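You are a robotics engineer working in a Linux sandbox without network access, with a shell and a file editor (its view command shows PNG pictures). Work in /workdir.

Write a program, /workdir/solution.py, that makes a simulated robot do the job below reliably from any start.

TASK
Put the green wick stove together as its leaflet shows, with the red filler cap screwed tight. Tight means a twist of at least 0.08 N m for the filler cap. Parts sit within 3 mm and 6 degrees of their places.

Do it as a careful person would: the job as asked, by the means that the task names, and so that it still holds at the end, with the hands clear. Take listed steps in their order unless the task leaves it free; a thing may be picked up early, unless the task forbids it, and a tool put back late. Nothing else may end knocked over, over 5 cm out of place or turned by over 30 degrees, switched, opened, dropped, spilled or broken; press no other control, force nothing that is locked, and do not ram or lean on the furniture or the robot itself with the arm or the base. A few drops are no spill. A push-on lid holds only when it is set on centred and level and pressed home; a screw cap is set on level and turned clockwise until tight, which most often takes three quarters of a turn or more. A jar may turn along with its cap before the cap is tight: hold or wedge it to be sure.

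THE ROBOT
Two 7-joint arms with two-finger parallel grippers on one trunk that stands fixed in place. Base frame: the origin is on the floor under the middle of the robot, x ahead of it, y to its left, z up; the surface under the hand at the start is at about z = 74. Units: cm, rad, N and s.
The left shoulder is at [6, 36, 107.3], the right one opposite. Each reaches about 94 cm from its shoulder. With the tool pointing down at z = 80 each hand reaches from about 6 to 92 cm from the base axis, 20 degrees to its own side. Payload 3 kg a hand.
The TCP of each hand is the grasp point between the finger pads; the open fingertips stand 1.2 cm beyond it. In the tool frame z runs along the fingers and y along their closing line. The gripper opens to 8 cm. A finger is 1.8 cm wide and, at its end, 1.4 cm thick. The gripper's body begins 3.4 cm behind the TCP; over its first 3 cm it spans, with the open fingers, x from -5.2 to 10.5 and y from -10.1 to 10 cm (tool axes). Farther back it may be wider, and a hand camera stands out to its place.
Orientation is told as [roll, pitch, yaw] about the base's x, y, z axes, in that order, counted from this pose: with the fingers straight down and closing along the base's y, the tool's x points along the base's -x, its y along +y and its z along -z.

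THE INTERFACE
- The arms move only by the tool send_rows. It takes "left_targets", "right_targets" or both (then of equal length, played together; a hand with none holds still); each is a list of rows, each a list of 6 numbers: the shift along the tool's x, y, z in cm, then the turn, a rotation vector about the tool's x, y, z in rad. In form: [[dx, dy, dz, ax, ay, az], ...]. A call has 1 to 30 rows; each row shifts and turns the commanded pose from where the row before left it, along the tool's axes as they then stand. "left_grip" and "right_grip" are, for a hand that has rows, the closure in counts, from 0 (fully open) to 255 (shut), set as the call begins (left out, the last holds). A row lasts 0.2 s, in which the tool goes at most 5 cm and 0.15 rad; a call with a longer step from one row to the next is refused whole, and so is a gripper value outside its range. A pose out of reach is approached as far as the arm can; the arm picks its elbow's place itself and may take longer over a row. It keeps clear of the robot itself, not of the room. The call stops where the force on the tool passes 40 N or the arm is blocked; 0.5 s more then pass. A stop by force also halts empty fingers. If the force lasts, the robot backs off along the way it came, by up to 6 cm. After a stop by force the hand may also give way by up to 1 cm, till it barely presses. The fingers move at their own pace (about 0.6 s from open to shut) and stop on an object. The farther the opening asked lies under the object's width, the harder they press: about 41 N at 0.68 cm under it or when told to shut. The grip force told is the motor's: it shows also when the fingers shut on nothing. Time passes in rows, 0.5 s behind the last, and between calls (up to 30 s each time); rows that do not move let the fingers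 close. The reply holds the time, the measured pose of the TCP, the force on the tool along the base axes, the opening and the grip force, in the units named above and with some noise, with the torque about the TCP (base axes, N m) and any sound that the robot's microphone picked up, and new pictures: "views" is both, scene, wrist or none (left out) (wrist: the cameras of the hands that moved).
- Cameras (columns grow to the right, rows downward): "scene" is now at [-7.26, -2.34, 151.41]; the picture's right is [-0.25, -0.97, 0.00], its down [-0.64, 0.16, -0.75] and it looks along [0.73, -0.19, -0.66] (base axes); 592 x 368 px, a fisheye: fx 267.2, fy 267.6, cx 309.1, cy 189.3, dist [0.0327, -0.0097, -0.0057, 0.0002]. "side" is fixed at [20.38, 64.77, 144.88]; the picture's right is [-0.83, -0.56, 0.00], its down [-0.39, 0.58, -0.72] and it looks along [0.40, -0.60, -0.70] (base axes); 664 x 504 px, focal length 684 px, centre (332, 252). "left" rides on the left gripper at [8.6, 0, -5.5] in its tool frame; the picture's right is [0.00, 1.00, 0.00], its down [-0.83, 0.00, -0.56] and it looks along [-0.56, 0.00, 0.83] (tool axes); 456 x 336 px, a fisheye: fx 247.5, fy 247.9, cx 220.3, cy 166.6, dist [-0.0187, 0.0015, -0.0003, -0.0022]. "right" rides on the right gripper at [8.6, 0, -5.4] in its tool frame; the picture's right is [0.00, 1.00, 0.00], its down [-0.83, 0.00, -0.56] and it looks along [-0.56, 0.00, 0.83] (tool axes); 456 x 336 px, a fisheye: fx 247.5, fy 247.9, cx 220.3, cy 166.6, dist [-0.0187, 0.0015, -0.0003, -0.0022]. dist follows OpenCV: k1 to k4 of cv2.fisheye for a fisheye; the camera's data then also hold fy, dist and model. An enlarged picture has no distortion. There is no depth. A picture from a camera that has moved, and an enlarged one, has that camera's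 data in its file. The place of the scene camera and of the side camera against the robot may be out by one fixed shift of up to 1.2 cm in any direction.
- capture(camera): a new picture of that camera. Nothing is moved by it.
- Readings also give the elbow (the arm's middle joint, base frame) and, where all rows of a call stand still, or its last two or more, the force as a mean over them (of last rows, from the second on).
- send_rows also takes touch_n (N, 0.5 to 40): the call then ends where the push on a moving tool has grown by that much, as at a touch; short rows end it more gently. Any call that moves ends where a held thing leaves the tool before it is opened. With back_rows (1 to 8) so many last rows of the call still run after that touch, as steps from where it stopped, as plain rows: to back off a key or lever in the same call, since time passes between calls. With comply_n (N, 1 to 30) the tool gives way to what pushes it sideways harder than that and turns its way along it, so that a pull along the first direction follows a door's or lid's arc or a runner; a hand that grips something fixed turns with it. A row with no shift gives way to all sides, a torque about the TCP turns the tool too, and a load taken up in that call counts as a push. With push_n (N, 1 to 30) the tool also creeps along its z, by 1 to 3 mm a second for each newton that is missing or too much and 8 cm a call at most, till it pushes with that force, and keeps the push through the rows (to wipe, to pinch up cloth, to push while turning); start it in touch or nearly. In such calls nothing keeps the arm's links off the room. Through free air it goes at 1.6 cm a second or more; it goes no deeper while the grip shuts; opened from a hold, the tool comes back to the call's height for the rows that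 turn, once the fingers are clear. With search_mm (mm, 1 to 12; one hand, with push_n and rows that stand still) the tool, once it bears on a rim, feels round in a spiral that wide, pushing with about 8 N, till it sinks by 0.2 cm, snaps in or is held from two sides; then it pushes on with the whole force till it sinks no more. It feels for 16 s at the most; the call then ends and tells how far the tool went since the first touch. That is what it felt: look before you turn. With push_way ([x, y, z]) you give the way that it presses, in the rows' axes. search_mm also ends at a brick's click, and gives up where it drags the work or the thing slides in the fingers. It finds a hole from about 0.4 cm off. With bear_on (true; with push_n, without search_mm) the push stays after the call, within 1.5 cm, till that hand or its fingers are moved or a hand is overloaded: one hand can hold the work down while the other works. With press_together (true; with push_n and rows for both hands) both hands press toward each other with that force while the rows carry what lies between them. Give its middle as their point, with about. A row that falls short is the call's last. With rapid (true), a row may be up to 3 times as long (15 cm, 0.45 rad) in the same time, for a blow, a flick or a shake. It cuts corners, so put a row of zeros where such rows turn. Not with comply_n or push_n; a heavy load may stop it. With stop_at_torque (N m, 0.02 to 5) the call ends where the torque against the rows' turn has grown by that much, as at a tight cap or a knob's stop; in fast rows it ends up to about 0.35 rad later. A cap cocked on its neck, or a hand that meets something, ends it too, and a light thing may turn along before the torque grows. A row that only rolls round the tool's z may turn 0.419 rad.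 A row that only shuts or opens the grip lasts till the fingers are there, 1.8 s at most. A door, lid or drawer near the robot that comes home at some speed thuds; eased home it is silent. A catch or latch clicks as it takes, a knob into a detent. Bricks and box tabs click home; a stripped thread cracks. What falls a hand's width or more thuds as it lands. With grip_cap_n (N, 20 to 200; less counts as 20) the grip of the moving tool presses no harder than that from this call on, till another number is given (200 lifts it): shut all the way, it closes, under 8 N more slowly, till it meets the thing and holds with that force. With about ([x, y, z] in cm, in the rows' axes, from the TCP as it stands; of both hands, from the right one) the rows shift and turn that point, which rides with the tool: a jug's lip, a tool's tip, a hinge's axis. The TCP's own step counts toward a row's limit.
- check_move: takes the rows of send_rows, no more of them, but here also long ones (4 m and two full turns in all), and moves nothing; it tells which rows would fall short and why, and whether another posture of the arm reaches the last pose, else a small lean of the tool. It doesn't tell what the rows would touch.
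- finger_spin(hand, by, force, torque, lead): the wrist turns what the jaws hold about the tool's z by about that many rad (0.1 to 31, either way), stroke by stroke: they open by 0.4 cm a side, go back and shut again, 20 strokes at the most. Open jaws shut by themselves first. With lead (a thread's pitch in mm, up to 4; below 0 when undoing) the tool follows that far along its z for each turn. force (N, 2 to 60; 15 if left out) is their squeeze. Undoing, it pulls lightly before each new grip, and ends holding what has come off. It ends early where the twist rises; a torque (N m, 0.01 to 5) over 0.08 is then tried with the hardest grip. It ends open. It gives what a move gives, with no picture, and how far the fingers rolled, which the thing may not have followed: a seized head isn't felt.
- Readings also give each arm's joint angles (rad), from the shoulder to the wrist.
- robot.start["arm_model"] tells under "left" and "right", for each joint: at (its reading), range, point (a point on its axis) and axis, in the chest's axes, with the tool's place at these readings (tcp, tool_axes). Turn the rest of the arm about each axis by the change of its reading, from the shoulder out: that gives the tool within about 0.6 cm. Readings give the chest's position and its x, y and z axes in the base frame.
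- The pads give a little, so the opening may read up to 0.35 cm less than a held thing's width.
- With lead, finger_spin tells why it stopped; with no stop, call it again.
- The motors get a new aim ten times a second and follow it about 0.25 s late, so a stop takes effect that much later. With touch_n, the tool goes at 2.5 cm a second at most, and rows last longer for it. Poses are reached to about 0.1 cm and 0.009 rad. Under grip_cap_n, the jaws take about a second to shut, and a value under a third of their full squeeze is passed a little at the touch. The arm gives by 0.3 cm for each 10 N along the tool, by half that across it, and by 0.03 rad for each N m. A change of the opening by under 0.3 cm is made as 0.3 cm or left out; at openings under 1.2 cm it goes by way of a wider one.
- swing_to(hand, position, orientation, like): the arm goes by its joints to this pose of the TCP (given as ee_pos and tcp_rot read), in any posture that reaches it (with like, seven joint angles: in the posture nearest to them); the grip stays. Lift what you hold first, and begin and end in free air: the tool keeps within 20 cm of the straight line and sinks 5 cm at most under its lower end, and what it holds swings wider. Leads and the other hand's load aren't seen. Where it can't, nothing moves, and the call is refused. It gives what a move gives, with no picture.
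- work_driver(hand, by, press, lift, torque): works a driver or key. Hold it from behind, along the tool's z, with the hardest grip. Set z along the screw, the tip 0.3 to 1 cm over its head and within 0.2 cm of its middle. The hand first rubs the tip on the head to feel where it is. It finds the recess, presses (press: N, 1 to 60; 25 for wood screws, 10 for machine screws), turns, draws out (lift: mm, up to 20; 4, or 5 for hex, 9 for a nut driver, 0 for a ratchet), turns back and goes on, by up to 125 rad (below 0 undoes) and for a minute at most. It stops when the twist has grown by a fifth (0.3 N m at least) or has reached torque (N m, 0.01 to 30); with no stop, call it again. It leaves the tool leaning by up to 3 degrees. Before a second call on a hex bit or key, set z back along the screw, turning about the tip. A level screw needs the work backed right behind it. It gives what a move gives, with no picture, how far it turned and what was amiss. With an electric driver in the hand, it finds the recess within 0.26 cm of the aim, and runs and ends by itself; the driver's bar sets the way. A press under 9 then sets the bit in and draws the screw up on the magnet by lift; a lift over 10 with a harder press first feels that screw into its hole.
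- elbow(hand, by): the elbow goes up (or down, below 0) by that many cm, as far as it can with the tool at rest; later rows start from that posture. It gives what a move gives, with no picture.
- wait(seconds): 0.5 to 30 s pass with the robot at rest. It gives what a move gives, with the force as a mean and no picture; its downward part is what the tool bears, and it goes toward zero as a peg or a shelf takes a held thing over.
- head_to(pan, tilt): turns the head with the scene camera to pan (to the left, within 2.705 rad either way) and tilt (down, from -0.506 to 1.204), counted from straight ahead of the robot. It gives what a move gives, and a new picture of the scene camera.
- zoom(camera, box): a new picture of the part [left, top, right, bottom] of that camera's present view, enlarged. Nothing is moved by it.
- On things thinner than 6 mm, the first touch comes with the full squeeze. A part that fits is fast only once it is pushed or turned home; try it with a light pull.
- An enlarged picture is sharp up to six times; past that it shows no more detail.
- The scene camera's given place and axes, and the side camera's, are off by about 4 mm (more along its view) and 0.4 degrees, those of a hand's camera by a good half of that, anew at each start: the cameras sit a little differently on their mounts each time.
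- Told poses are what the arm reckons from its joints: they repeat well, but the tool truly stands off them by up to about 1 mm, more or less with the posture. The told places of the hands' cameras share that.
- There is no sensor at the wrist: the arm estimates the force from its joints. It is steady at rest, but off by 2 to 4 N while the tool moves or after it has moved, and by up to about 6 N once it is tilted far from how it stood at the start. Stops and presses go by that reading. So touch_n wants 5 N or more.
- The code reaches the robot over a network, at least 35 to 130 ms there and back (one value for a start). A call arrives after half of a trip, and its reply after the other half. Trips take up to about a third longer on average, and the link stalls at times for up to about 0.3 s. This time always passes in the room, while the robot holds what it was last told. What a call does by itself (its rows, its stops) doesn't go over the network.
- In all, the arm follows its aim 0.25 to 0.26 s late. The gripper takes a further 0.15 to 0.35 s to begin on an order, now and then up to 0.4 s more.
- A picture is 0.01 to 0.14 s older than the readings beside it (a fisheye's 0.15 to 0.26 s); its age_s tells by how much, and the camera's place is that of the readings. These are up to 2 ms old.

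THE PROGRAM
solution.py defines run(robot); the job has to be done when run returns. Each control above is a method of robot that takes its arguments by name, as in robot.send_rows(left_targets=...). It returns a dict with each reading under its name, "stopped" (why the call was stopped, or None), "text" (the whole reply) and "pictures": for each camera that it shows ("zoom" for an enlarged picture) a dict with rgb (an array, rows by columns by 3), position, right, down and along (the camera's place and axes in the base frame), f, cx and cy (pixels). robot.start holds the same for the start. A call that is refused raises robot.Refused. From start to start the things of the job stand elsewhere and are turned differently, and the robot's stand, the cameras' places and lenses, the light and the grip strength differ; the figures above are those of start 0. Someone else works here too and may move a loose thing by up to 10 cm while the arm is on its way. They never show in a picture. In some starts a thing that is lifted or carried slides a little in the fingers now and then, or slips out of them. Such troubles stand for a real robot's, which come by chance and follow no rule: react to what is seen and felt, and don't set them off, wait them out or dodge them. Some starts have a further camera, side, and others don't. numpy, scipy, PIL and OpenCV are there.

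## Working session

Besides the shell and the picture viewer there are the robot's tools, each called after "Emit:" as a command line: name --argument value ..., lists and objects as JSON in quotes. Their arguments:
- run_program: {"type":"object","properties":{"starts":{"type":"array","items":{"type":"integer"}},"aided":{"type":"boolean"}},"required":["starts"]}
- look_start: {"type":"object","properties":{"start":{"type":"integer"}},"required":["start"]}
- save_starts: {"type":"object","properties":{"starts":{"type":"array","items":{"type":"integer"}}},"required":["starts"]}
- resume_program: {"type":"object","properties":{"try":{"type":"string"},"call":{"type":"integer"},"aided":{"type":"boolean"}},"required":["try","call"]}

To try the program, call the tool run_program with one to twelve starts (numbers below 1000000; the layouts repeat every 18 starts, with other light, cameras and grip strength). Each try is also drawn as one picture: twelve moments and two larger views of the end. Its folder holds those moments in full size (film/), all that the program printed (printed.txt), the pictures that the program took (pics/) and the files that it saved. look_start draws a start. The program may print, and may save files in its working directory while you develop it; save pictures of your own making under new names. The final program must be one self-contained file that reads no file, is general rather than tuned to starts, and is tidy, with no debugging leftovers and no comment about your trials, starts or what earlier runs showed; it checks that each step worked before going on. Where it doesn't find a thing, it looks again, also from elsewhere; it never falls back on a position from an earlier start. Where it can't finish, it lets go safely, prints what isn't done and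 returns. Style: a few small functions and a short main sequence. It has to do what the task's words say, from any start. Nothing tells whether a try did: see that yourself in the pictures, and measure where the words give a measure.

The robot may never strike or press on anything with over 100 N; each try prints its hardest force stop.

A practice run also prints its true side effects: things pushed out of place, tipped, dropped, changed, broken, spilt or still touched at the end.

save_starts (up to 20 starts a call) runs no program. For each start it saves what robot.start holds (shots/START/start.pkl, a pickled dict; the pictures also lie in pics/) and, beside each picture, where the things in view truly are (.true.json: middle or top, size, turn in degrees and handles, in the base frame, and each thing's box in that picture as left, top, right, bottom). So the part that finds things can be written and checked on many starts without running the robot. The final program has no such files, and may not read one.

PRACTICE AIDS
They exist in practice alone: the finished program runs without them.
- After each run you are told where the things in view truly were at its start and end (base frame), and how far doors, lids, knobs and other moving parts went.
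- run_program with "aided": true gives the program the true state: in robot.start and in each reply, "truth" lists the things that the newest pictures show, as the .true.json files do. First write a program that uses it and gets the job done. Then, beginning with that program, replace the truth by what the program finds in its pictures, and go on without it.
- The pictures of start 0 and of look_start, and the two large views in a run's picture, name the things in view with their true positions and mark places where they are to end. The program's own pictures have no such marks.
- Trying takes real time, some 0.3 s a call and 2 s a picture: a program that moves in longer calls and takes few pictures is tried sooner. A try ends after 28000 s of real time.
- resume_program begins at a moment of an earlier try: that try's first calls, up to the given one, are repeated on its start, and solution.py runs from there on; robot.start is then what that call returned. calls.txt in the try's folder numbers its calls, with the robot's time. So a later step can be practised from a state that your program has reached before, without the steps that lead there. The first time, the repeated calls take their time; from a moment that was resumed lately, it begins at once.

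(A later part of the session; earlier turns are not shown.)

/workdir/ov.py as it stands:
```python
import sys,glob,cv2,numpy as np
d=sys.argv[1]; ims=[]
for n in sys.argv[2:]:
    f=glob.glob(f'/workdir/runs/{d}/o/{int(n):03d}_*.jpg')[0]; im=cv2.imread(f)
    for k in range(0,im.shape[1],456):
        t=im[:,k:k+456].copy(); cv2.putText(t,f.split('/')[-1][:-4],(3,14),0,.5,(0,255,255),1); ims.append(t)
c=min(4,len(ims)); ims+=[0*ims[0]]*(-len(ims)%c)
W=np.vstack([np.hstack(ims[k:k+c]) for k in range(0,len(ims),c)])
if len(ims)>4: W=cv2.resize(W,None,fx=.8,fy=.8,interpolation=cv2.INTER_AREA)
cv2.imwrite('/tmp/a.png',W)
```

Emit:
run_program --starts '[0,1,4,5,6,7,8,9,10,11,13,16]' --aided true

```text
start 0: the program ran to its end; ended at 808 s after 554 calls; force stops 0; side effects: none; picture: runs/017_start0/film.png
truly, at the start (base frame, cm): stove base middle [57.4, -4.5, 79.3], turned -91.0 degrees; burner ring middle [53.3, 12.1, 76.1], turned -91.0 degrees; inner chimney middle [53.4, -47.0, 79.1], turned 24.0 degrees; outer chimney middle [46.0, -22.4, 79.5], turned 165.0 degrees; heat shield middle [68.8, -34.1, 80.1], turned -82.0 degrees; stove leg middle [48.8, -30.3, 82.5], turned -91.0 degrees; stove leg middle [48.7, -36.1, 82.5], turned -91.0 degrees; stove leg middle [48.5, -41.9, 82.5], turned -91.0 degrees; pan support middle [62.0, 32.6, 76.1], turned 94.0 degrees; filler cap middle [48.2, 23.7, 75.7], turned 125.0 degrees; stove parts board middle [57.4, -4.5, 75.8], turned -91.0 degrees; stove leaflet middle [92.4, 6.3, 87.3], turned -102.0 degrees; sieve disc middle [69.5, -58.5, 75.0], turned -90.0 degrees
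truly, at the end (base frame, cm): stove base middle [57.4, -4.5, 79.3], turned -91.0 degrees; burner ring middle [57.5, -4.6, 83.3], turned -88.0 degrees; inner chimney middle [57.4, -4.6, 86.7], turned -174.0 degrees; outer chimney middle [57.4, -4.5, 87.1], turned 169.0 degrees; heat shield middle [57.5, -4.4, 87.7], turned -44.0 degrees; stove leg middle [65.4, -4.7, 87.5], turned 27.0 degrees; stove leg middle [53.5, 2.5, 87.5], turned 53.0 degrees; stove leg middle [53.2, -11.4, 87.5], turned -63.0 degrees; pan support middle [56.9, -3.7, 95.1], turned 29.0 degrees; filler cap middle [50.0, -4.4, 80.8], turned 149.0 degrees
heat shield: the right hand did not get there: stopped in row 5 (right hand): the held thing left the tool; the commanded pose is now the measured one
The stove is assembled.

start 1: the program ran to its end; ended at 953 s after 625 calls; force stops 0; side effects: none; picture: runs/017_start1/film.png
truly, at the start (base frame, cm): stove base middle [61.6, -4.6, 79.3], turned -88.0 degrees; burner ring middle [56.7, 11.8, 76.1], turned -88.0 degrees; inner chimney middle [50.9, -24.6, 79.1], turned 32.0 degrees; outer chimney middle [80.8, -22.3, 76.9], turned 86.0 degrees; heat shield middle [65.1, -36.0, 80.1], turned 30.0 degrees; stove leg middle [54.3, -30.8, 82.5], turned -88.0 degrees; stove leg middle [54.5, -36.6, 82.5], turned -88.0 degrees; stove leg middle [54.7, -42.4, 82.5], turned -88.0 degrees; pan support middle [55.1, 32.0, 76.1], turned 17.0 degrees; filler cap middle [74.3, 19.0, 75.3], turned 93.0 degrees; stove parts board middle [61.6, -4.6, 75.8], turned -88.0 degrees; stove leaflet middle [90.7, 17.2, 87.3], turned -81.0 degrees
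truly, at the end (base frame, cm): stove base middle [61.6, -4.6, 79.3], turned -89.0 degrees; burner ring middle [61.6, -4.6, 83.3], turned -78.0 degrees; inner chimney middle [61.6, -4.6, 86.7], turned 30.0 degrees; outer chimney middle [61.6, -4.6, 87.1], turned -57.0 degrees; heat shield middle [61.6, -4.5, 87.7], turned 44.0 degrees; stove leg middle [69.6, -4.4, 87.5], turned 28.0 degrees; stove leg middle [57.4, 2.2, 87.5], turned 50.0 degrees; stove leg middle [57.7, -11.6, 87.5], turned -61.0 degrees; pan support middle [62.6, -4.6, 95.1], turned -89.0 degrees; filler cap middle [54.2, -4.8, 80.8], turned 31.0 degrees
The stove is assembled.

start 4: the program ran to its end; ended at 2134 s after 1513 calls; force stops 0; side effects: none; picture: runs/017_start4/film.png
truly, at the start (base frame, cm): stove base middle [41.6, -5.0, 79.3], turned -88.0 degrees; burner ring middle [36.7, 11.4, 76.1], turned -88.0 degrees; inner chimney middle [47.9, -45.7, 79.1], turned 178.0 degrees; outer chimney middle [47.2, -25.2, 79.5], turned 167.0 degrees; heat shield middle [46.9, -35.8, 80.1], turned -88.0 degrees; stove leg middle [34.3, -31.2, 82.5], turned -88.0 degrees; stove leg middle [34.4, -37.0, 82.5], turned -88.0 degrees; stove leg middle [34.6, -42.8, 82.5], turned -88.0 degrees; pan support middle [40.3, 31.3, 76.1], turned -23.0 degrees; filler cap middle [49.6, 16.8, 75.7], turned -97.0 degrees; stove leaflet middle [78.1, 2.4, 87.3], turned -110.0 degrees; stove parts board middle [41.6, -5.0, 75.8], turned -88.0 degrees; sieve disc middle [59.5, -58.5, 75.0], turned -90.0 degrees; pulp bag middle [73.5, -58.5, 77.2], turned -90.0 degrees
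truly, at the end (base frame, cm): stove base middle [41.5, -5.0, 79.3], turned -88.0 degrees; burner ring middle [41.5, -4.9, 83.3], turned -114.0 degrees; inner chimney middle [41.5, -4.8, 86.7], turned 175.0 degrees; outer chimney middle [41.4, -5.0, 87.1], turned -36.0 degrees; heat shield middle [41.4, -4.8, 87.7], turned -109.0 degrees; stove leg middle [49.6, -4.7, 87.5], turned 177.0 degrees; stove leg middle [37.1, 1.9, 87.5], turned -27.0 degrees; stove leg middle [44.6, -35.5, 75.5], turned 127.0 degrees; pan support middle [40.3, 31.3, 76.1], turned -23.0 degrees; filler cap middle [34.1, -5.2, 80.8], turned -53.0 degrees
inner chimney: the inner chimney does not go into its seat
inner chimney: the left hand did not get there: stopped in row 5 (left hand): the held thing left the tool; the commanded pose is now the measured one
outer chimney: the outer chimney does not go into its seat
heat shield: the heat shield does not go into its seat
heat shield: the heat shield does not go into its seat
heat shield: the heat shield does not go into its seat
heat shield: the heat shield does not go into its seat
heat shield: the heat shield does not go into its seat
first leg: the first leg does not go into its seat
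second leg: the second leg does not go into its seat
third leg: the third leg is no longer where it was
third leg: the third leg does not go into its seat
third leg: there is no way to take the third leg
third leg: there is no way to take the third leg
third leg: there is no way to take the third leg
third leg: there is no way to take the third leg
third leg: there is no way to take the third leg
third leg: there is no way to take the third leg
Not done: third leg, pan support

start 5: the program ran to its end; ended at 221 s after 137 calls; force stops 0; side effects: none; picture: runs/017_start5/film.png
truly, at the start (base frame, cm): stove base middle [77.6, 1.3, 79.3], turned -92.0 degrees; burner ring middle [73.6, 17.9, 76.1], turned -92.0 degrees; inner chimney middle [71.0, -16.2, 79.1], turned -148.0 degrees; outer chimney middle [82.3, -17.4, 79.5], turned -134.0 degrees; heat shield middle [85.0, -31.4, 80.1], turned 134.0 degrees; stove leg middle [68.8, -24.5, 82.5], turned -92.0 degrees; stove leg middle [68.7, -30.3, 82.5], turned -92.0 degrees; stove leg middle [68.5, -36.1, 82.5], turned -92.0 degrees; pan support middle [75.2, 40.1, 76.1], turned -65.0 degrees; filler cap middle [91.2, 17.8, 75.4], turned -31.0 degrees
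truly, at the end (base frame, cm): stove base middle [77.6, 1.3, 79.3], turned -92.0 degrees; burner ring middle [73.6, 17.9, 76.1], turned -92.0 degrees; inner chimney middle [71.0, -16.2, 79.1], turned -148.0 degrees; outer chimney middle [82.3, -17.4, 79.5], turned -134.0 degrees; heat shield middle [85.0, -31.4, 80.1], turned 134.0 degrees; stove leg middle [68.8, -24.5, 82.5], turned -92.0 degrees; stove leg middle [68.7, -30.3, 82.5], turned -92.0 degrees; stove leg middle [68.5, -36.1, 82.5], turned -92.0 degrees; pan support middle [75.2, 40.1, 76.1], turned -65.0 degrees; filler cap middle [91.2, 17.8, 75.4], turned -31.0 degrees
filler cap: there is no way to take the filler cap
filler cap: there is no way to take the filler cap
filler cap: there is no way to take the filler cap
filler cap: there is no way to take the filler cap
filler cap: there is no way to take the filler cap
filler cap: there is no way to take the filler cap
filler cap: there is no way to take the filler cap
filler cap: there is no way to take the filler cap
Not done: filler cap, burner ring, inner chimney, outer chimney, heat shield, first leg, second leg, third leg, pan support

start 6: the program ran to its end; ended at 671 s after 438 calls; force stops 0; side effects: none; picture: runs/017_start6/film.png
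truly, at the start (base frame, cm): stove base middle [62.6, -1.3, 79.3], turned -91.0 degrees; burner ring middle [52.4, 18.0, 76.1], turned 82.0 degrees; inner chimney middle [65.6, -19.7, 79.1], turned 78.0 degrees; outer chimney middle [81.2, -19.4, 76.9], turned -80.0 degrees; heat shield middle [73.1, -34.1, 80.1], turned -57.0 degrees; stove leg middle [54.4, -27.2, 82.5], turned -91.0 degrees; stove leg middle [54.3, -33.0, 82.5], turned -91.0 degrees; stove leg middle [54.3, -38.8, 82.5], turned -91.0 degrees; pan support middle [58.3, 38.1, 76.1], turned 49.0 degrees; filler cap middle [74.1, 15.5, 75.7], turned 67.0 degrees; stove parts board middle [62.6, -1.3, 75.8], turned -91.0 degrees; stove leaflet middle [97.5, 10.4, 87.3], turned -76.0 degrees
truly, at the end (base frame, cm): stove base middle [62.6, -1.3, 79.3], turned -91.0 degrees; burner ring middle [62.6, -1.4, 83.3], turned 72.0 degrees; inner chimney middle [62.6, -1.3, 86.7], turned 77.0 degrees; outer chimney middle [66.8, -20.0, 77.8], turned 60.0 degrees; heat shield middle [73.1, -34.1, 80.1], turned -57.0 degrees; stove leg middle [54.4, -27.2, 82.5], turned -91.0 degrees; stove leg middle [54.3, -33.0, 82.5], turned -91.0 degrees; stove leg middle [54.3, -38.8, 82.5], turned -91.0 degrees; pan support middle [58.3, 38.1, 76.1], turned 49.0 degrees; filler cap middle [55.2, -1.2, 80.8], turned 128.0 degrees
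Not done: outer chimney, heat shield, first leg, second leg, third leg, pan support

start 7: the program ran to its end; ended at 453 s after 274 calls; force stops 0; side effects: none; picture: runs/017_start7/film.png
truly, at the start (base frame, cm): stove base middle [46.5, -9.2, 79.3], turned -91.0 degrees; burner ring middle [42.3, 7.4, 76.1], turned -91.0 degrees; inner chimney middle [30.3, -54.9, 76.0], turned 132.0 degrees; outer chimney middle [53.5, -29.9, 79.5], turned 81.0 degrees; heat shield middle [46.2, -41.0, 80.1], turned -17.0 degrees; stove leg middle [38.0, -35.0, 82.5], turned -91.0 degrees; stove leg middle [37.9, -40.8, 82.5], turned -91.0 degrees; stove leg middle [37.8, -46.6, 82.5], turned -91.0 degrees; pan support middle [41.9, 23.9, 76.1], turned -80.0 degrees; filler cap middle [52.3, 5.9, 75.7], turned 31.0 degrees; stove parts board middle [46.5, -9.2, 75.8], turned -91.0 degrees; stove leaflet middle [74.2, 10.6, 87.3], turned -87.0 degrees; sieve disc middle [59.5, -63.5, 75.0], turned -90.0 degrees
truly, at the end (base frame, cm): stove base middle [46.5, -9.2, 79.3], turned -91.0 degrees; burner ring middle [46.4, -9.2, 83.3], turned -124.0 degrees; inner chimney middle [30.3, -54.9, 76.0], turned 132.0 degrees; outer chimney middle [53.5, -29.9, 79.5], turned 81.0 degrees; heat shield middle [46.2, -41.0, 80.1], turned -17.0 degrees; stove leg middle [38.0, -35.0, 82.5], turned -91.0 degrees; stove leg middle [37.9, -40.8, 82.5], turned -91.0 degrees; stove leg middle [37.8, -46.6, 82.5], turned -91.0 degrees; pan support middle [41.9, 23.9, 76.1], turned -80.0 degrees; filler cap middle [39.1, -9.0, 80.8], turned 98.0 degrees
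The inner chimney is nowhere to be seen.
Not done: inner chimney, outer chimney, heat shield, first leg, second leg, third leg, pan support

start 8: the program ran to its end; ended at 300 s after 170 calls; force stops 0; side effects: none; picture: runs/017_start8/film.png
truly, at the start (base frame, cm): stove base middle [51.4, -1.0, 79.3], turned -89.0 degrees; burner ring middle [46.7, 15.5, 76.1], turned -89.0 degrees; inner chimney middle [34.2, -32.3, 75.9], turned -95.0 degrees; outer chimney middle [65.9, -20.5, 79.1], turned 159.0 degrees; heat shield middle [53.1, -35.9, 80.1], turned -79.0 degrees; stove leg middle [43.7, -27.1, 82.5], turned -89.0 degrees; stove leg middle [43.7, -32.9, 82.5], turned -89.0 degrees; stove leg middle [43.8, -38.7, 82.5], turned -89.0 degrees; pan support middle [54.1, 35.4, 76.1], turned -100.0 degrees; filler cap middle [62.7, 15.3, 75.7], turned 14.0 degrees; stove parts board middle [51.4, -1.0, 75.8], turned -89.0 degrees; sieve disc middle [64.5, -53.5, 75.0], turned -90.0 degrees; stove leaflet middle [83.5, 14.5, 87.3], turned -83.0 degrees; pulp bag middle [78.5, -53.5, 77.2], turned -90.0 degrees; drip pan middle [66.9, -68.5, 75.0], turned -90.0 degrees
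truly, at the end (base frame, cm): stove base middle [51.3, -1.0, 79.3], turned -89.0 degrees; burner ring middle [51.3, -0.9, 83.3], turned -81.0 degrees; inner chimney middle [34.2, -32.3, 75.9], turned -95.0 degrees; outer chimney middle [65.9, -20.5, 79.1], turned 159.0 degrees; heat shield middle [53.1, -35.9, 80.1], turned -79.0 degrees; stove leg middle [43.7, -27.1, 82.5], turned -89.0 degrees; stove leg middle [43.7, -32.9, 82.5], turned -89.0 degrees; stove leg middle [43.8, -38.7, 82.5], turned -89.0 degrees; pan support middle [54.1, 35.4, 76.1], turned -100.0 degrees; filler cap middle [43.9, -1.0, 80.8], turned 108.0 degrees
inner chimney: no hand gets a view of the inner chimney
inner chimney: no hand gets a view of the inner chimney
inner chimney: no hand gets a view of the inner chimney
inner chimney: no hand gets a view of the inner chimney
inner chimney: no hand gets a view of the inner chimney
inner chimney: no hand gets a view of the inner chimney
inner chimney: no hand gets a view of the inner chimney
inner chimney: no hand gets a view of the inner chimney
Not done: inner chimney, outer chimney, heat shield, first leg, second leg, third leg, pan support

start 9: the program ran to its end; ended at 957 s after 584 calls; force stops 0; side effects: none; picture: runs/017_start9/film.png
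truly, at the start (base frame, cm): stove base middle [47.9, -4.7, 79.3], turned -90.0 degrees; burner ring middle [43.4, 11.8, 76.1], turned -90.0 degrees; inner chimney middle [40.1, -25.1, 79.1], turned 168.0 degrees; outer chimney middle [59.9, -21.3, 79.5], turned 18.0 degrees; heat shield middle [58.6, -38.5, 80.1], turned -90.0 degrees; stove leg middle [40.0, -30.7, 82.5], turned -90.0 degrees; stove leg middle [40.0, -36.5, 82.5], turned -90.0 degrees; stove leg middle [40.0, -42.3, 82.5], turned -90.0 degrees; pan support middle [51.0, 32.4, 76.1], turned 83.0 degrees; filler cap middle [36.3, 25.3, 75.7], turned 133.0 degrees; stove parts board middle [47.9, -4.7, 75.8], turned -90.0 degrees; sieve disc middle [59.5, -58.5, 75.0], turned -90.0 degrees; stove leaflet middle [76.6, 9.8, 87.3], turned -92.0 degrees; pulp bag middle [73.5, -58.5, 77.2], turned -90.0 degrees
truly, at the end (base frame, cm): stove base middle [47.9, -4.7, 79.3], turned -90.0 degrees; burner ring middle [47.9, -4.7, 83.3], turned -78.0 degrees; inner chimney middle [47.8, -4.6, 86.7], turned -178.0 degrees; outer chimney middle [41.4, 17.8, 79.5], turned 175.0 degrees; heat shield middle [58.6, -38.5, 80.1], turned -90.0 degrees; stove leg middle [40.0, -30.7, 82.5], turned -90.0 degrees; stove leg middle [40.0, -36.5, 82.5], turned -90.0 degrees; stove leg middle [40.0, -42.3, 82.5], turned -90.0 degrees; pan support middle [51.0, 32.4, 76.1], turned 83.0 degrees; filler cap middle [40.5, -4.7, 80.8], turned 163.0 degrees
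outer chimney: the right hand did not get there: stopped in row 3 (right hand): the held thing left the tool; the commanded pose is now the measured one
outer chimney: the right hand did not get there: stopped in row 4 (right hand): the held thing left the tool; the commanded pose is now the measured one
outer chimney: the left hand did not get there: stopped in row 3 (left hand): the held thing left the tool; the commanded pose is now the measured one
Not done: outer chimney, heat shield, first leg, second leg, third leg, pan support

start 10: the program ran to its end; ended at 32 s after 22 calls; force stops 0; side effects: none; picture: runs/017_start10/film.png
truly, at the start (base frame, cm): stove base middle [56.5, -4.5, 79.3], turned -90.0 degrees; burner ring middle [52.0, 12.0, 76.1], turned -90.0 degrees; inner chimney middle [38.2, -22.7, 76.0], turned 85.0 degrees; outer chimney middle [55.8, -54.0, 76.8], turned -178.0 degrees; heat shield middle [65.3, -28.8, 80.1], turned 127.0 degrees; stove leg middle [48.5, -30.5, 82.5], turned -90.0 degrees; stove leg middle [48.5, -36.3, 82.5], turned -90.0 degrees; stove leg middle [48.5, -42.1, 82.5], turned -90.0 degrees; pan support middle [55.7, 32.4, 76.1], turned 14.0 degrees; filler cap middle [69.4, 14.6, 75.5], turned -124.0 degrees; stove parts board middle [56.5, -4.5, 75.8], turned -90.0 degrees; stove leaflet middle [87.4, 12.5, 87.3], turned -101.0 degrees; sieve disc middle [69.5, -58.5, 75.0], turned -90.0 degrees
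truly, at the end (base frame, cm): stove base middle [56.5, -4.5, 79.3], turned -90.0 degrees; burner ring middle [52.0, 12.0, 76.1], turned -90.0 degrees; inner chimney middle [38.2, -22.7, 76.0], turned 85.0 degrees; outer chimney middle [55.8, -54.0, 76.8], turned -178.0 degrees; heat shield middle [65.3, -28.8, 80.1], turned 127.0 degrees; stove leg middle [48.5, -30.5, 82.5], turned -90.0 degrees; stove leg middle [48.5, -36.3, 82.5], turned -90.0 degrees; stove leg middle [48.5, -42.1, 82.5], turned -90.0 degrees; pan support middle [55.7, 32.4, 76.1], turned 14.0 degrees; filler cap middle [69.4, 14.6, 75.5], turned -124.0 degrees; stove parts board middle [56.5, -4.5, 75.8], turned -90.0 degrees; stove leaflet middle [87.4, 12.5, 87.3], turned -101.0 degrees
the right camera's views of the base don't agree
Not done: filler cap, burner ring, inner chimney, outer chimney, heat shield, first leg, second leg, third leg, pan support

start 11: the program ran to its end; ended at 799 s after 531 calls; force stops 0; side effects: none; picture: runs/017_start11/film.png
truly, at the start (base frame, cm): stove base middle [50.8, -0.1, 79.3], turned -88.0 degrees; burner ring middle [45.6, 16.2, 76.1], turned -88.0 degrees; inner chimney middle [47.0, -42.4, 79.1], turned -152.0 degrees; outer chimney middle [54.9, -17.0, 79.5], turned -133.0 degrees; heat shield middle [53.1, -27.6, 80.1], turned -88.0 degrees; stove leg middle [43.8, -26.4, 82.5], turned -88.0 degrees; stove leg middle [44.1, -32.2, 82.5], turned -88.0 degrees; stove leg middle [44.3, -38.0, 82.5], turned -88.0 degrees; pan support middle [52.8, 33.1, 76.1], turned -88.0 degrees; filler cap middle [64.6, -16.6, 75.4], turned -78.0 degrees; stove leaflet middle [81.7, 16.4, 87.3], turned -76.0 degrees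; sieve disc middle [64.5, -53.5, 75.0], turned -90.0 degrees; stove parts board middle [50.8, -0.1, 75.8], turned -88.0 degrees; pulp bag middle [78.5, -53.5, 77.2], turned -90.0 degrees
truly, at the end (base frame, cm): stove base middle [50.7, -0.1, 79.3], turned -88.0 degrees; burner ring middle [50.7, -0.1, 83.3], turned -80.0 degrees; inner chimney middle [50.6, -0.2, 86.7], turned -42.0 degrees; outer chimney middle [50.7, -0.1, 87.1], turned 11.0 degrees; heat shield middle [50.7, 0.0, 87.7], turned -75.0 degrees; stove leg middle [58.7, 0.2, 87.5], turned 28.0 degrees; stove leg middle [46.3, 6.6, 87.5], turned -58.0 degrees; stove leg middle [47.0, -7.2, 87.5], turned -71.0 degrees; pan support middle [51.5, -0.1, 95.1], turned -87.0 degrees; filler cap middle [43.4, -0.4, 80.8], turned 138.0 degrees
The stove is assembled.

start 13: the program ran to its end; ended at 816 s after 546 calls; force stops 0; side effects: none; picture: runs/017_start13/film.png
truly, at the start (base frame, cm): stove base middle [54.1, -9.2, 79.3], turned -90.0 degrees; burner ring middle [49.7, 7.4, 76.1], turned -90.0 degrees; inner chimney middle [50.8, -30.2, 79.1], turned -120.0 degrees; outer chimney middle [47.7, -58.5, 76.9], turned -169.0 degrees; heat shield middle [65.2, -43.1, 80.1], turned -58.0 degrees; stove leg middle [45.9, -35.1, 82.5], turned -90.0 degrees; stove leg middle [45.8, -40.9, 82.5], turned -90.0 degrees; stove leg middle [45.8, -46.7, 82.5], turned -90.0 degrees; pan support middle [50.5, 29.4, 76.1], turned -27.0 degrees; filler cap middle [60.9, 9.1, 75.7], turned 32.0 degrees; stove leaflet middle [83.6, 7.1, 87.3], turned -85.0 degrees; stove parts board middle [54.1, -9.2, 75.8], turned -90.0 degrees
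truly, at the end (base frame, cm): stove base middle [54.1, -9.1, 79.3], turned -91.0 degrees; burner ring middle [54.1, -9.1, 83.3], turned -78.0 degrees; inner chimney middle [54.0, -9.2, 86.7], turned -47.0 degrees; outer chimney middle [54.1, -9.2, 87.1], turned -159.0 degrees; heat shield middle [54.1, -9.1, 87.7], turned -27.0 degrees; stove leg middle [62.1, -9.2, 87.5], turned 140.0 degrees; stove leg middle [50.0, -2.2, 87.5], turned 48.0 degrees; stove leg middle [49.9, -16.0, 87.5], turned -57.0 degrees; pan support middle [54.8, -9.1, 95.1], turned -90.0 degrees; filler cap middle [46.7, -9.1, 80.8], turned 136.0 degrees
The stove is assembled.

start 16: the program ran to its end; ended at 812 s after 559 calls; force stops 0; side effects: none; picture: runs/017_start16/film.png
truly, at the start (base frame, cm): stove base middle [49.7, 4.1, 79.3], turned -88.0 degrees; burner ring middle [39.5, 22.4, 76.1], turned -169.0 degrees; inner chimney middle [41.9, -38.8, 79.1], turned 117.0 degrees; outer chimney middle [45.8, -14.1, 79.5], turned 77.0 degrees; heat shield middle [52.8, -30.4, 80.1], turned 152.0 degrees; stove leg middle [42.8, -22.2, 82.5], turned -88.0 degrees; stove leg middle [43.0, -28.0, 82.5], turned -88.0 degrees; stove leg middle [43.3, -33.8, 82.5], turned -88.0 degrees; pan support middle [45.4, 40.8, 76.1], turned 168.0 degrees; filler cap middle [57.8, 22.2, 75.7], turned 4.0 degrees; stove leaflet middle [82.2, 21.9, 87.3], turned -106.0 degrees; sieve disc middle [64.5, -48.5, 75.0], turned -90.0 degrees; stove parts board middle [49.7, 4.1, 75.8], turned -88.0 degrees; pulp bag middle [78.5, -48.5, 77.2], turned -90.0 degrees
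truly, at the end (base frame, cm): stove base middle [49.7, 4.1, 79.3], turned -88.0 degrees; burner ring middle [49.7, 4.0, 83.3], turned -178.0 degrees; inner chimney middle [49.6, 3.9, 86.7], turned 131.0 degrees; outer chimney middle [49.7, 4.2, 87.1], turned 143.0 degrees; heat shield middle [49.8, 3.8, 87.7], turned -177.0 degrees; stove leg middle [57.7, 4.4, 87.5], turned -54.0 degrees; stove leg middle [41.8, 24.9, 75.5], turned -4.0 degrees; stove leg middle [43.3, -33.8, 82.5], turned -88.0 degrees; pan support middle [45.4, 40.8, 76.1], turned 168.0 degrees; filler cap middle [42.3, 3.8, 80.8], turned 63.0 degrees
second leg: the second leg does not go into its seat
The second leg is nowhere to be seen.
Not done: second leg, third leg, pan support
```

```bash
cd /workdir; echo S10; cut -c1-150 runs/017_start10/log.txt; echo S4; grep calibrate runs/017_start4/log.txt | cut -c1-150; grep -A17 "plan inner" runs/017_start4/log.txt | head -18 | cut -c1-170; echo S16;  grep calibrate runs/017_start16/log.txt | cut -c1-150; grep -A15 "plan second leg" runs/017_start16/log.txt | cut -c1-170; python ov.py 017_start10 3
```

```text
S10
[8 12s]   #1 find_base stove base 0.68 [56.64 -4.88 79.3 ] tilt 0.1 err [ 0.14 -0.38 -0.  ] true tilt 0
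[10 14s]   #2 find_base stove base 0.77 [56.69 -4.94 79.3 ] tilt 0.1 err [ 0.19 -0.44  0.  ] true tilt 0
[22 32s]   #3 find_base stove base 0.37 [56.35 -4.55 79.3 ] tilt 0.0 err [-0.15 -0.05 -0.  ] true tilt 0
[22 32s] TROUBLE the right camera's views of the base don't agree
[22 32s] END [] 4cpu
S4
[22 31s] calibrate right [0.01 0.11 0.12] [-0.11  0.09  0.05] [0.02 0.03] [41.62 -5.04 74.89] 1.25
[38 61s] calibrate left [ 0.01 -0.01 -0.08] [ 0.07 -0.14 -0.1 ] [ 0.04 -0.01] [41.63 -4.96 74.9 ] 1.75
[38 61s] calibrate scene [-0.57  0.6  -0.2 ] [-0.06 -0.31 -0.12] [ 0.01 -0.  ] [41.63 -4.96 74.9 ] 1.75
[162 303s] plan inner chimney right final grip [-0.   0.   7.2] 0.0 pick [ 47.89 -45.78  82.08] lean 1 heading 91 wound 1.0 place [41.59 -4.94 89.7 ] lean 0 heading 92 wo
[167 310s]   #37 confirm inner chimney 0.85 [ 47.92 -45.96  79.44] tilt 1.5 err [ 0.02 -0.26  0.34] true tilt 0
[171 315s]   #38 confirm inner chimney 0.80 [ 47.91 -46.02  79.5 ] tilt 3.0 err [ 0.01 -0.32  0.4 ] true tilt 0
[175 320s]   #39 examine inner chimney 0.84 [ 47.88 -45.97  83.92] tilt 1.7 err [-0.02 -0.27  0.32] true tilt 0
[175 320s] examine foot in tool [0.19 0.07 6.95] axis [ 0.01 -0.02 -1.  ] opening 3.99
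[180 329s]   #40 examine inner chimney 0.83 [41.51 -4.87 91.68] tilt 0.3 err [ 0.01 -0.27  0.38] true tilt 2
[180 329s] examine foot in tool [0.19 0.08 6.94] axis [ 0.01 -0.01 -1.  ] opening 3.99
[182 331s]   #41 track_base stove base 0.60 [41.54 -5.31 79.3 ] tilt 0.0 err [ 0.04 -0.41  0.  ] true tilt 0
[185 337s]    stop send_rows stopped in row 15 (right hand): TOUCH [[-0.6, 1.7, 1.0]]
[187 338s]   #42 examine inner chimney 0.80 [41.6  -5.24 87.15] tilt 0.3 err [ 0.   -0.24  0.35] true tilt 2
[187 338s] examine foot in tool [0.15 0.07 6.92] axis [ 0.02 -0.01 -1.  ] opening 3.99
[190 341s]   #43 examine inner chimney 0.84 [41.61 -5.31 90.14] tilt 0.8 err [ 0.11 -0.21  0.34] true tilt 2
[190 341s] examine foot in tool [ 0.14 -0.03  6.91] axis [ 0.02 -0.   -1.  ] opening 3.99
[192 343s]   #44 track_base stove base 0.55 [41.53 -5.29 79.3 ] tilt 0.0 err [ 0.03 -0.39  0.  ] true tilt 0
[195 348s]    stop send_rows stopped in row 15 (right hand): TOUCH [[-0.6, 1.8, 0.9]]
[197 350s]   #45 examine inner chimney 0.80 [41.58 -5.25 87.14] tilt 0.4 err [ 0.08 -0.25  0.34] true tilt 2
[197 350s] examine foot in tool [ 0.1  -0.07  6.94] axis [ 0.02 -0.   -1.  ] opening 3.99
[200 353s]   #46 examine inner chimney 0.84 [41.56 -5.32 90.15] tilt 0.2 err [ 0.06 -0.22  0.35] true tilt 2
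S16
[22 31s] calibrate right [-0.19 -0.08 -0.17] [ 0.17 -0.07  0.07] [-0.05  0.05] [49.72  3.94 74.9 ] 2.28
[38 60s] calibrate left [-0.01 -0.    0.12] [-0.11  0.03  0.03] [0.02 0.01] [49.58  4.13 74.9 ] 2.5
[38 60s] calibrate scene [-0.    0.03  0.13] [-0.12 -0.18 -0.28] [ 0.04 -0.01] [49.58  4.13 74.9 ] 2.5
[410 631s] plan second leg right final grip [ 0.   0.  12.8] 0.0 pick [ 43.02 -28.15  87.81] lean 0 heading 55 wound -0.0 place [45.22 10.89 92.68] lean 0 heading 77 woun
[414 637s]   #83 confirm stove leg 0.78 [ 43.04 -28.12  82.57] tilt 0.1 err [ 0.04 -0.12  0.07] true tilt 0
[418 643s]   #84 confirm stove leg 0.79 [ 43.08 -28.12  82.53] tilt 0.1 err [ 0.08 -0.12  0.03] true tilt 0
[422 647s]   #85 examine stove leg 0.64 [ 44.23 -26.15  85.8 ] tilt 19.9 err [1.13 1.85 0.6 ] true tilt 0
[422 647s] examine foot in tool [-4.88  0.36 13.59] axis [ 0.34 -0.03 -0.94] opening 1.06
[427 656s]   #86 examine stove leg 0.62 [45.04 10.63 92.71] tilt 3.2 err [ 0.34  2.23 -0.29] true tilt 23
[427 656s] examine foot in tool [-4.22  0.54 13.78] axis [ 0.29 -0.04 -0.96] opening 1.06
[429 657s]   #87 track_base stove base 0.71 [49.69  3.97 79.3 ] tilt 0.1 err [-0.01 -0.13 -0.  ] true tilt 0
[432 661s]    stop send_rows stopped in row 7 (right hand): TOUCH [[0.4, -0.1, 1.6]]
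[434 662s]   #88 examine stove leg 0.63 [45.44 10.94 90.25] tilt 0.9 err [ 0.44  2.44 -0.25] true tilt 20
[434 662s] examine foot in tool [-4.57  0.64 13.72] axis [ 0.31 -0.05 -0.95] opening 1.06
[437 665s]   #89 examine stove leg 0.62 [45.43 10.92 91.24] tilt 1.8 err [ 0.43  2.42 -0.26] true tilt 20
[437 665s] examine foot in tool [-4.65  0.62 13.68] axis [ 0.32 -0.05 -0.94] opening 1.06
[439 666s]   #90 track_base stove base 0.70 [49.76  3.95 79.3 ] tilt 0.1 err [ 0.06 -0.15 -0.  ] true tilt 0
[442 670s]    stop send_rows stopped in row 7 (right hand): TOUCH [[-0.1, -0.7, 2.1]]
[444 671s]   #91 examine stove leg 0.64 [45.5  10.76 90.25] tilt 0.7 err [ 0.4   2.26 -0.25] true tilt 20
```

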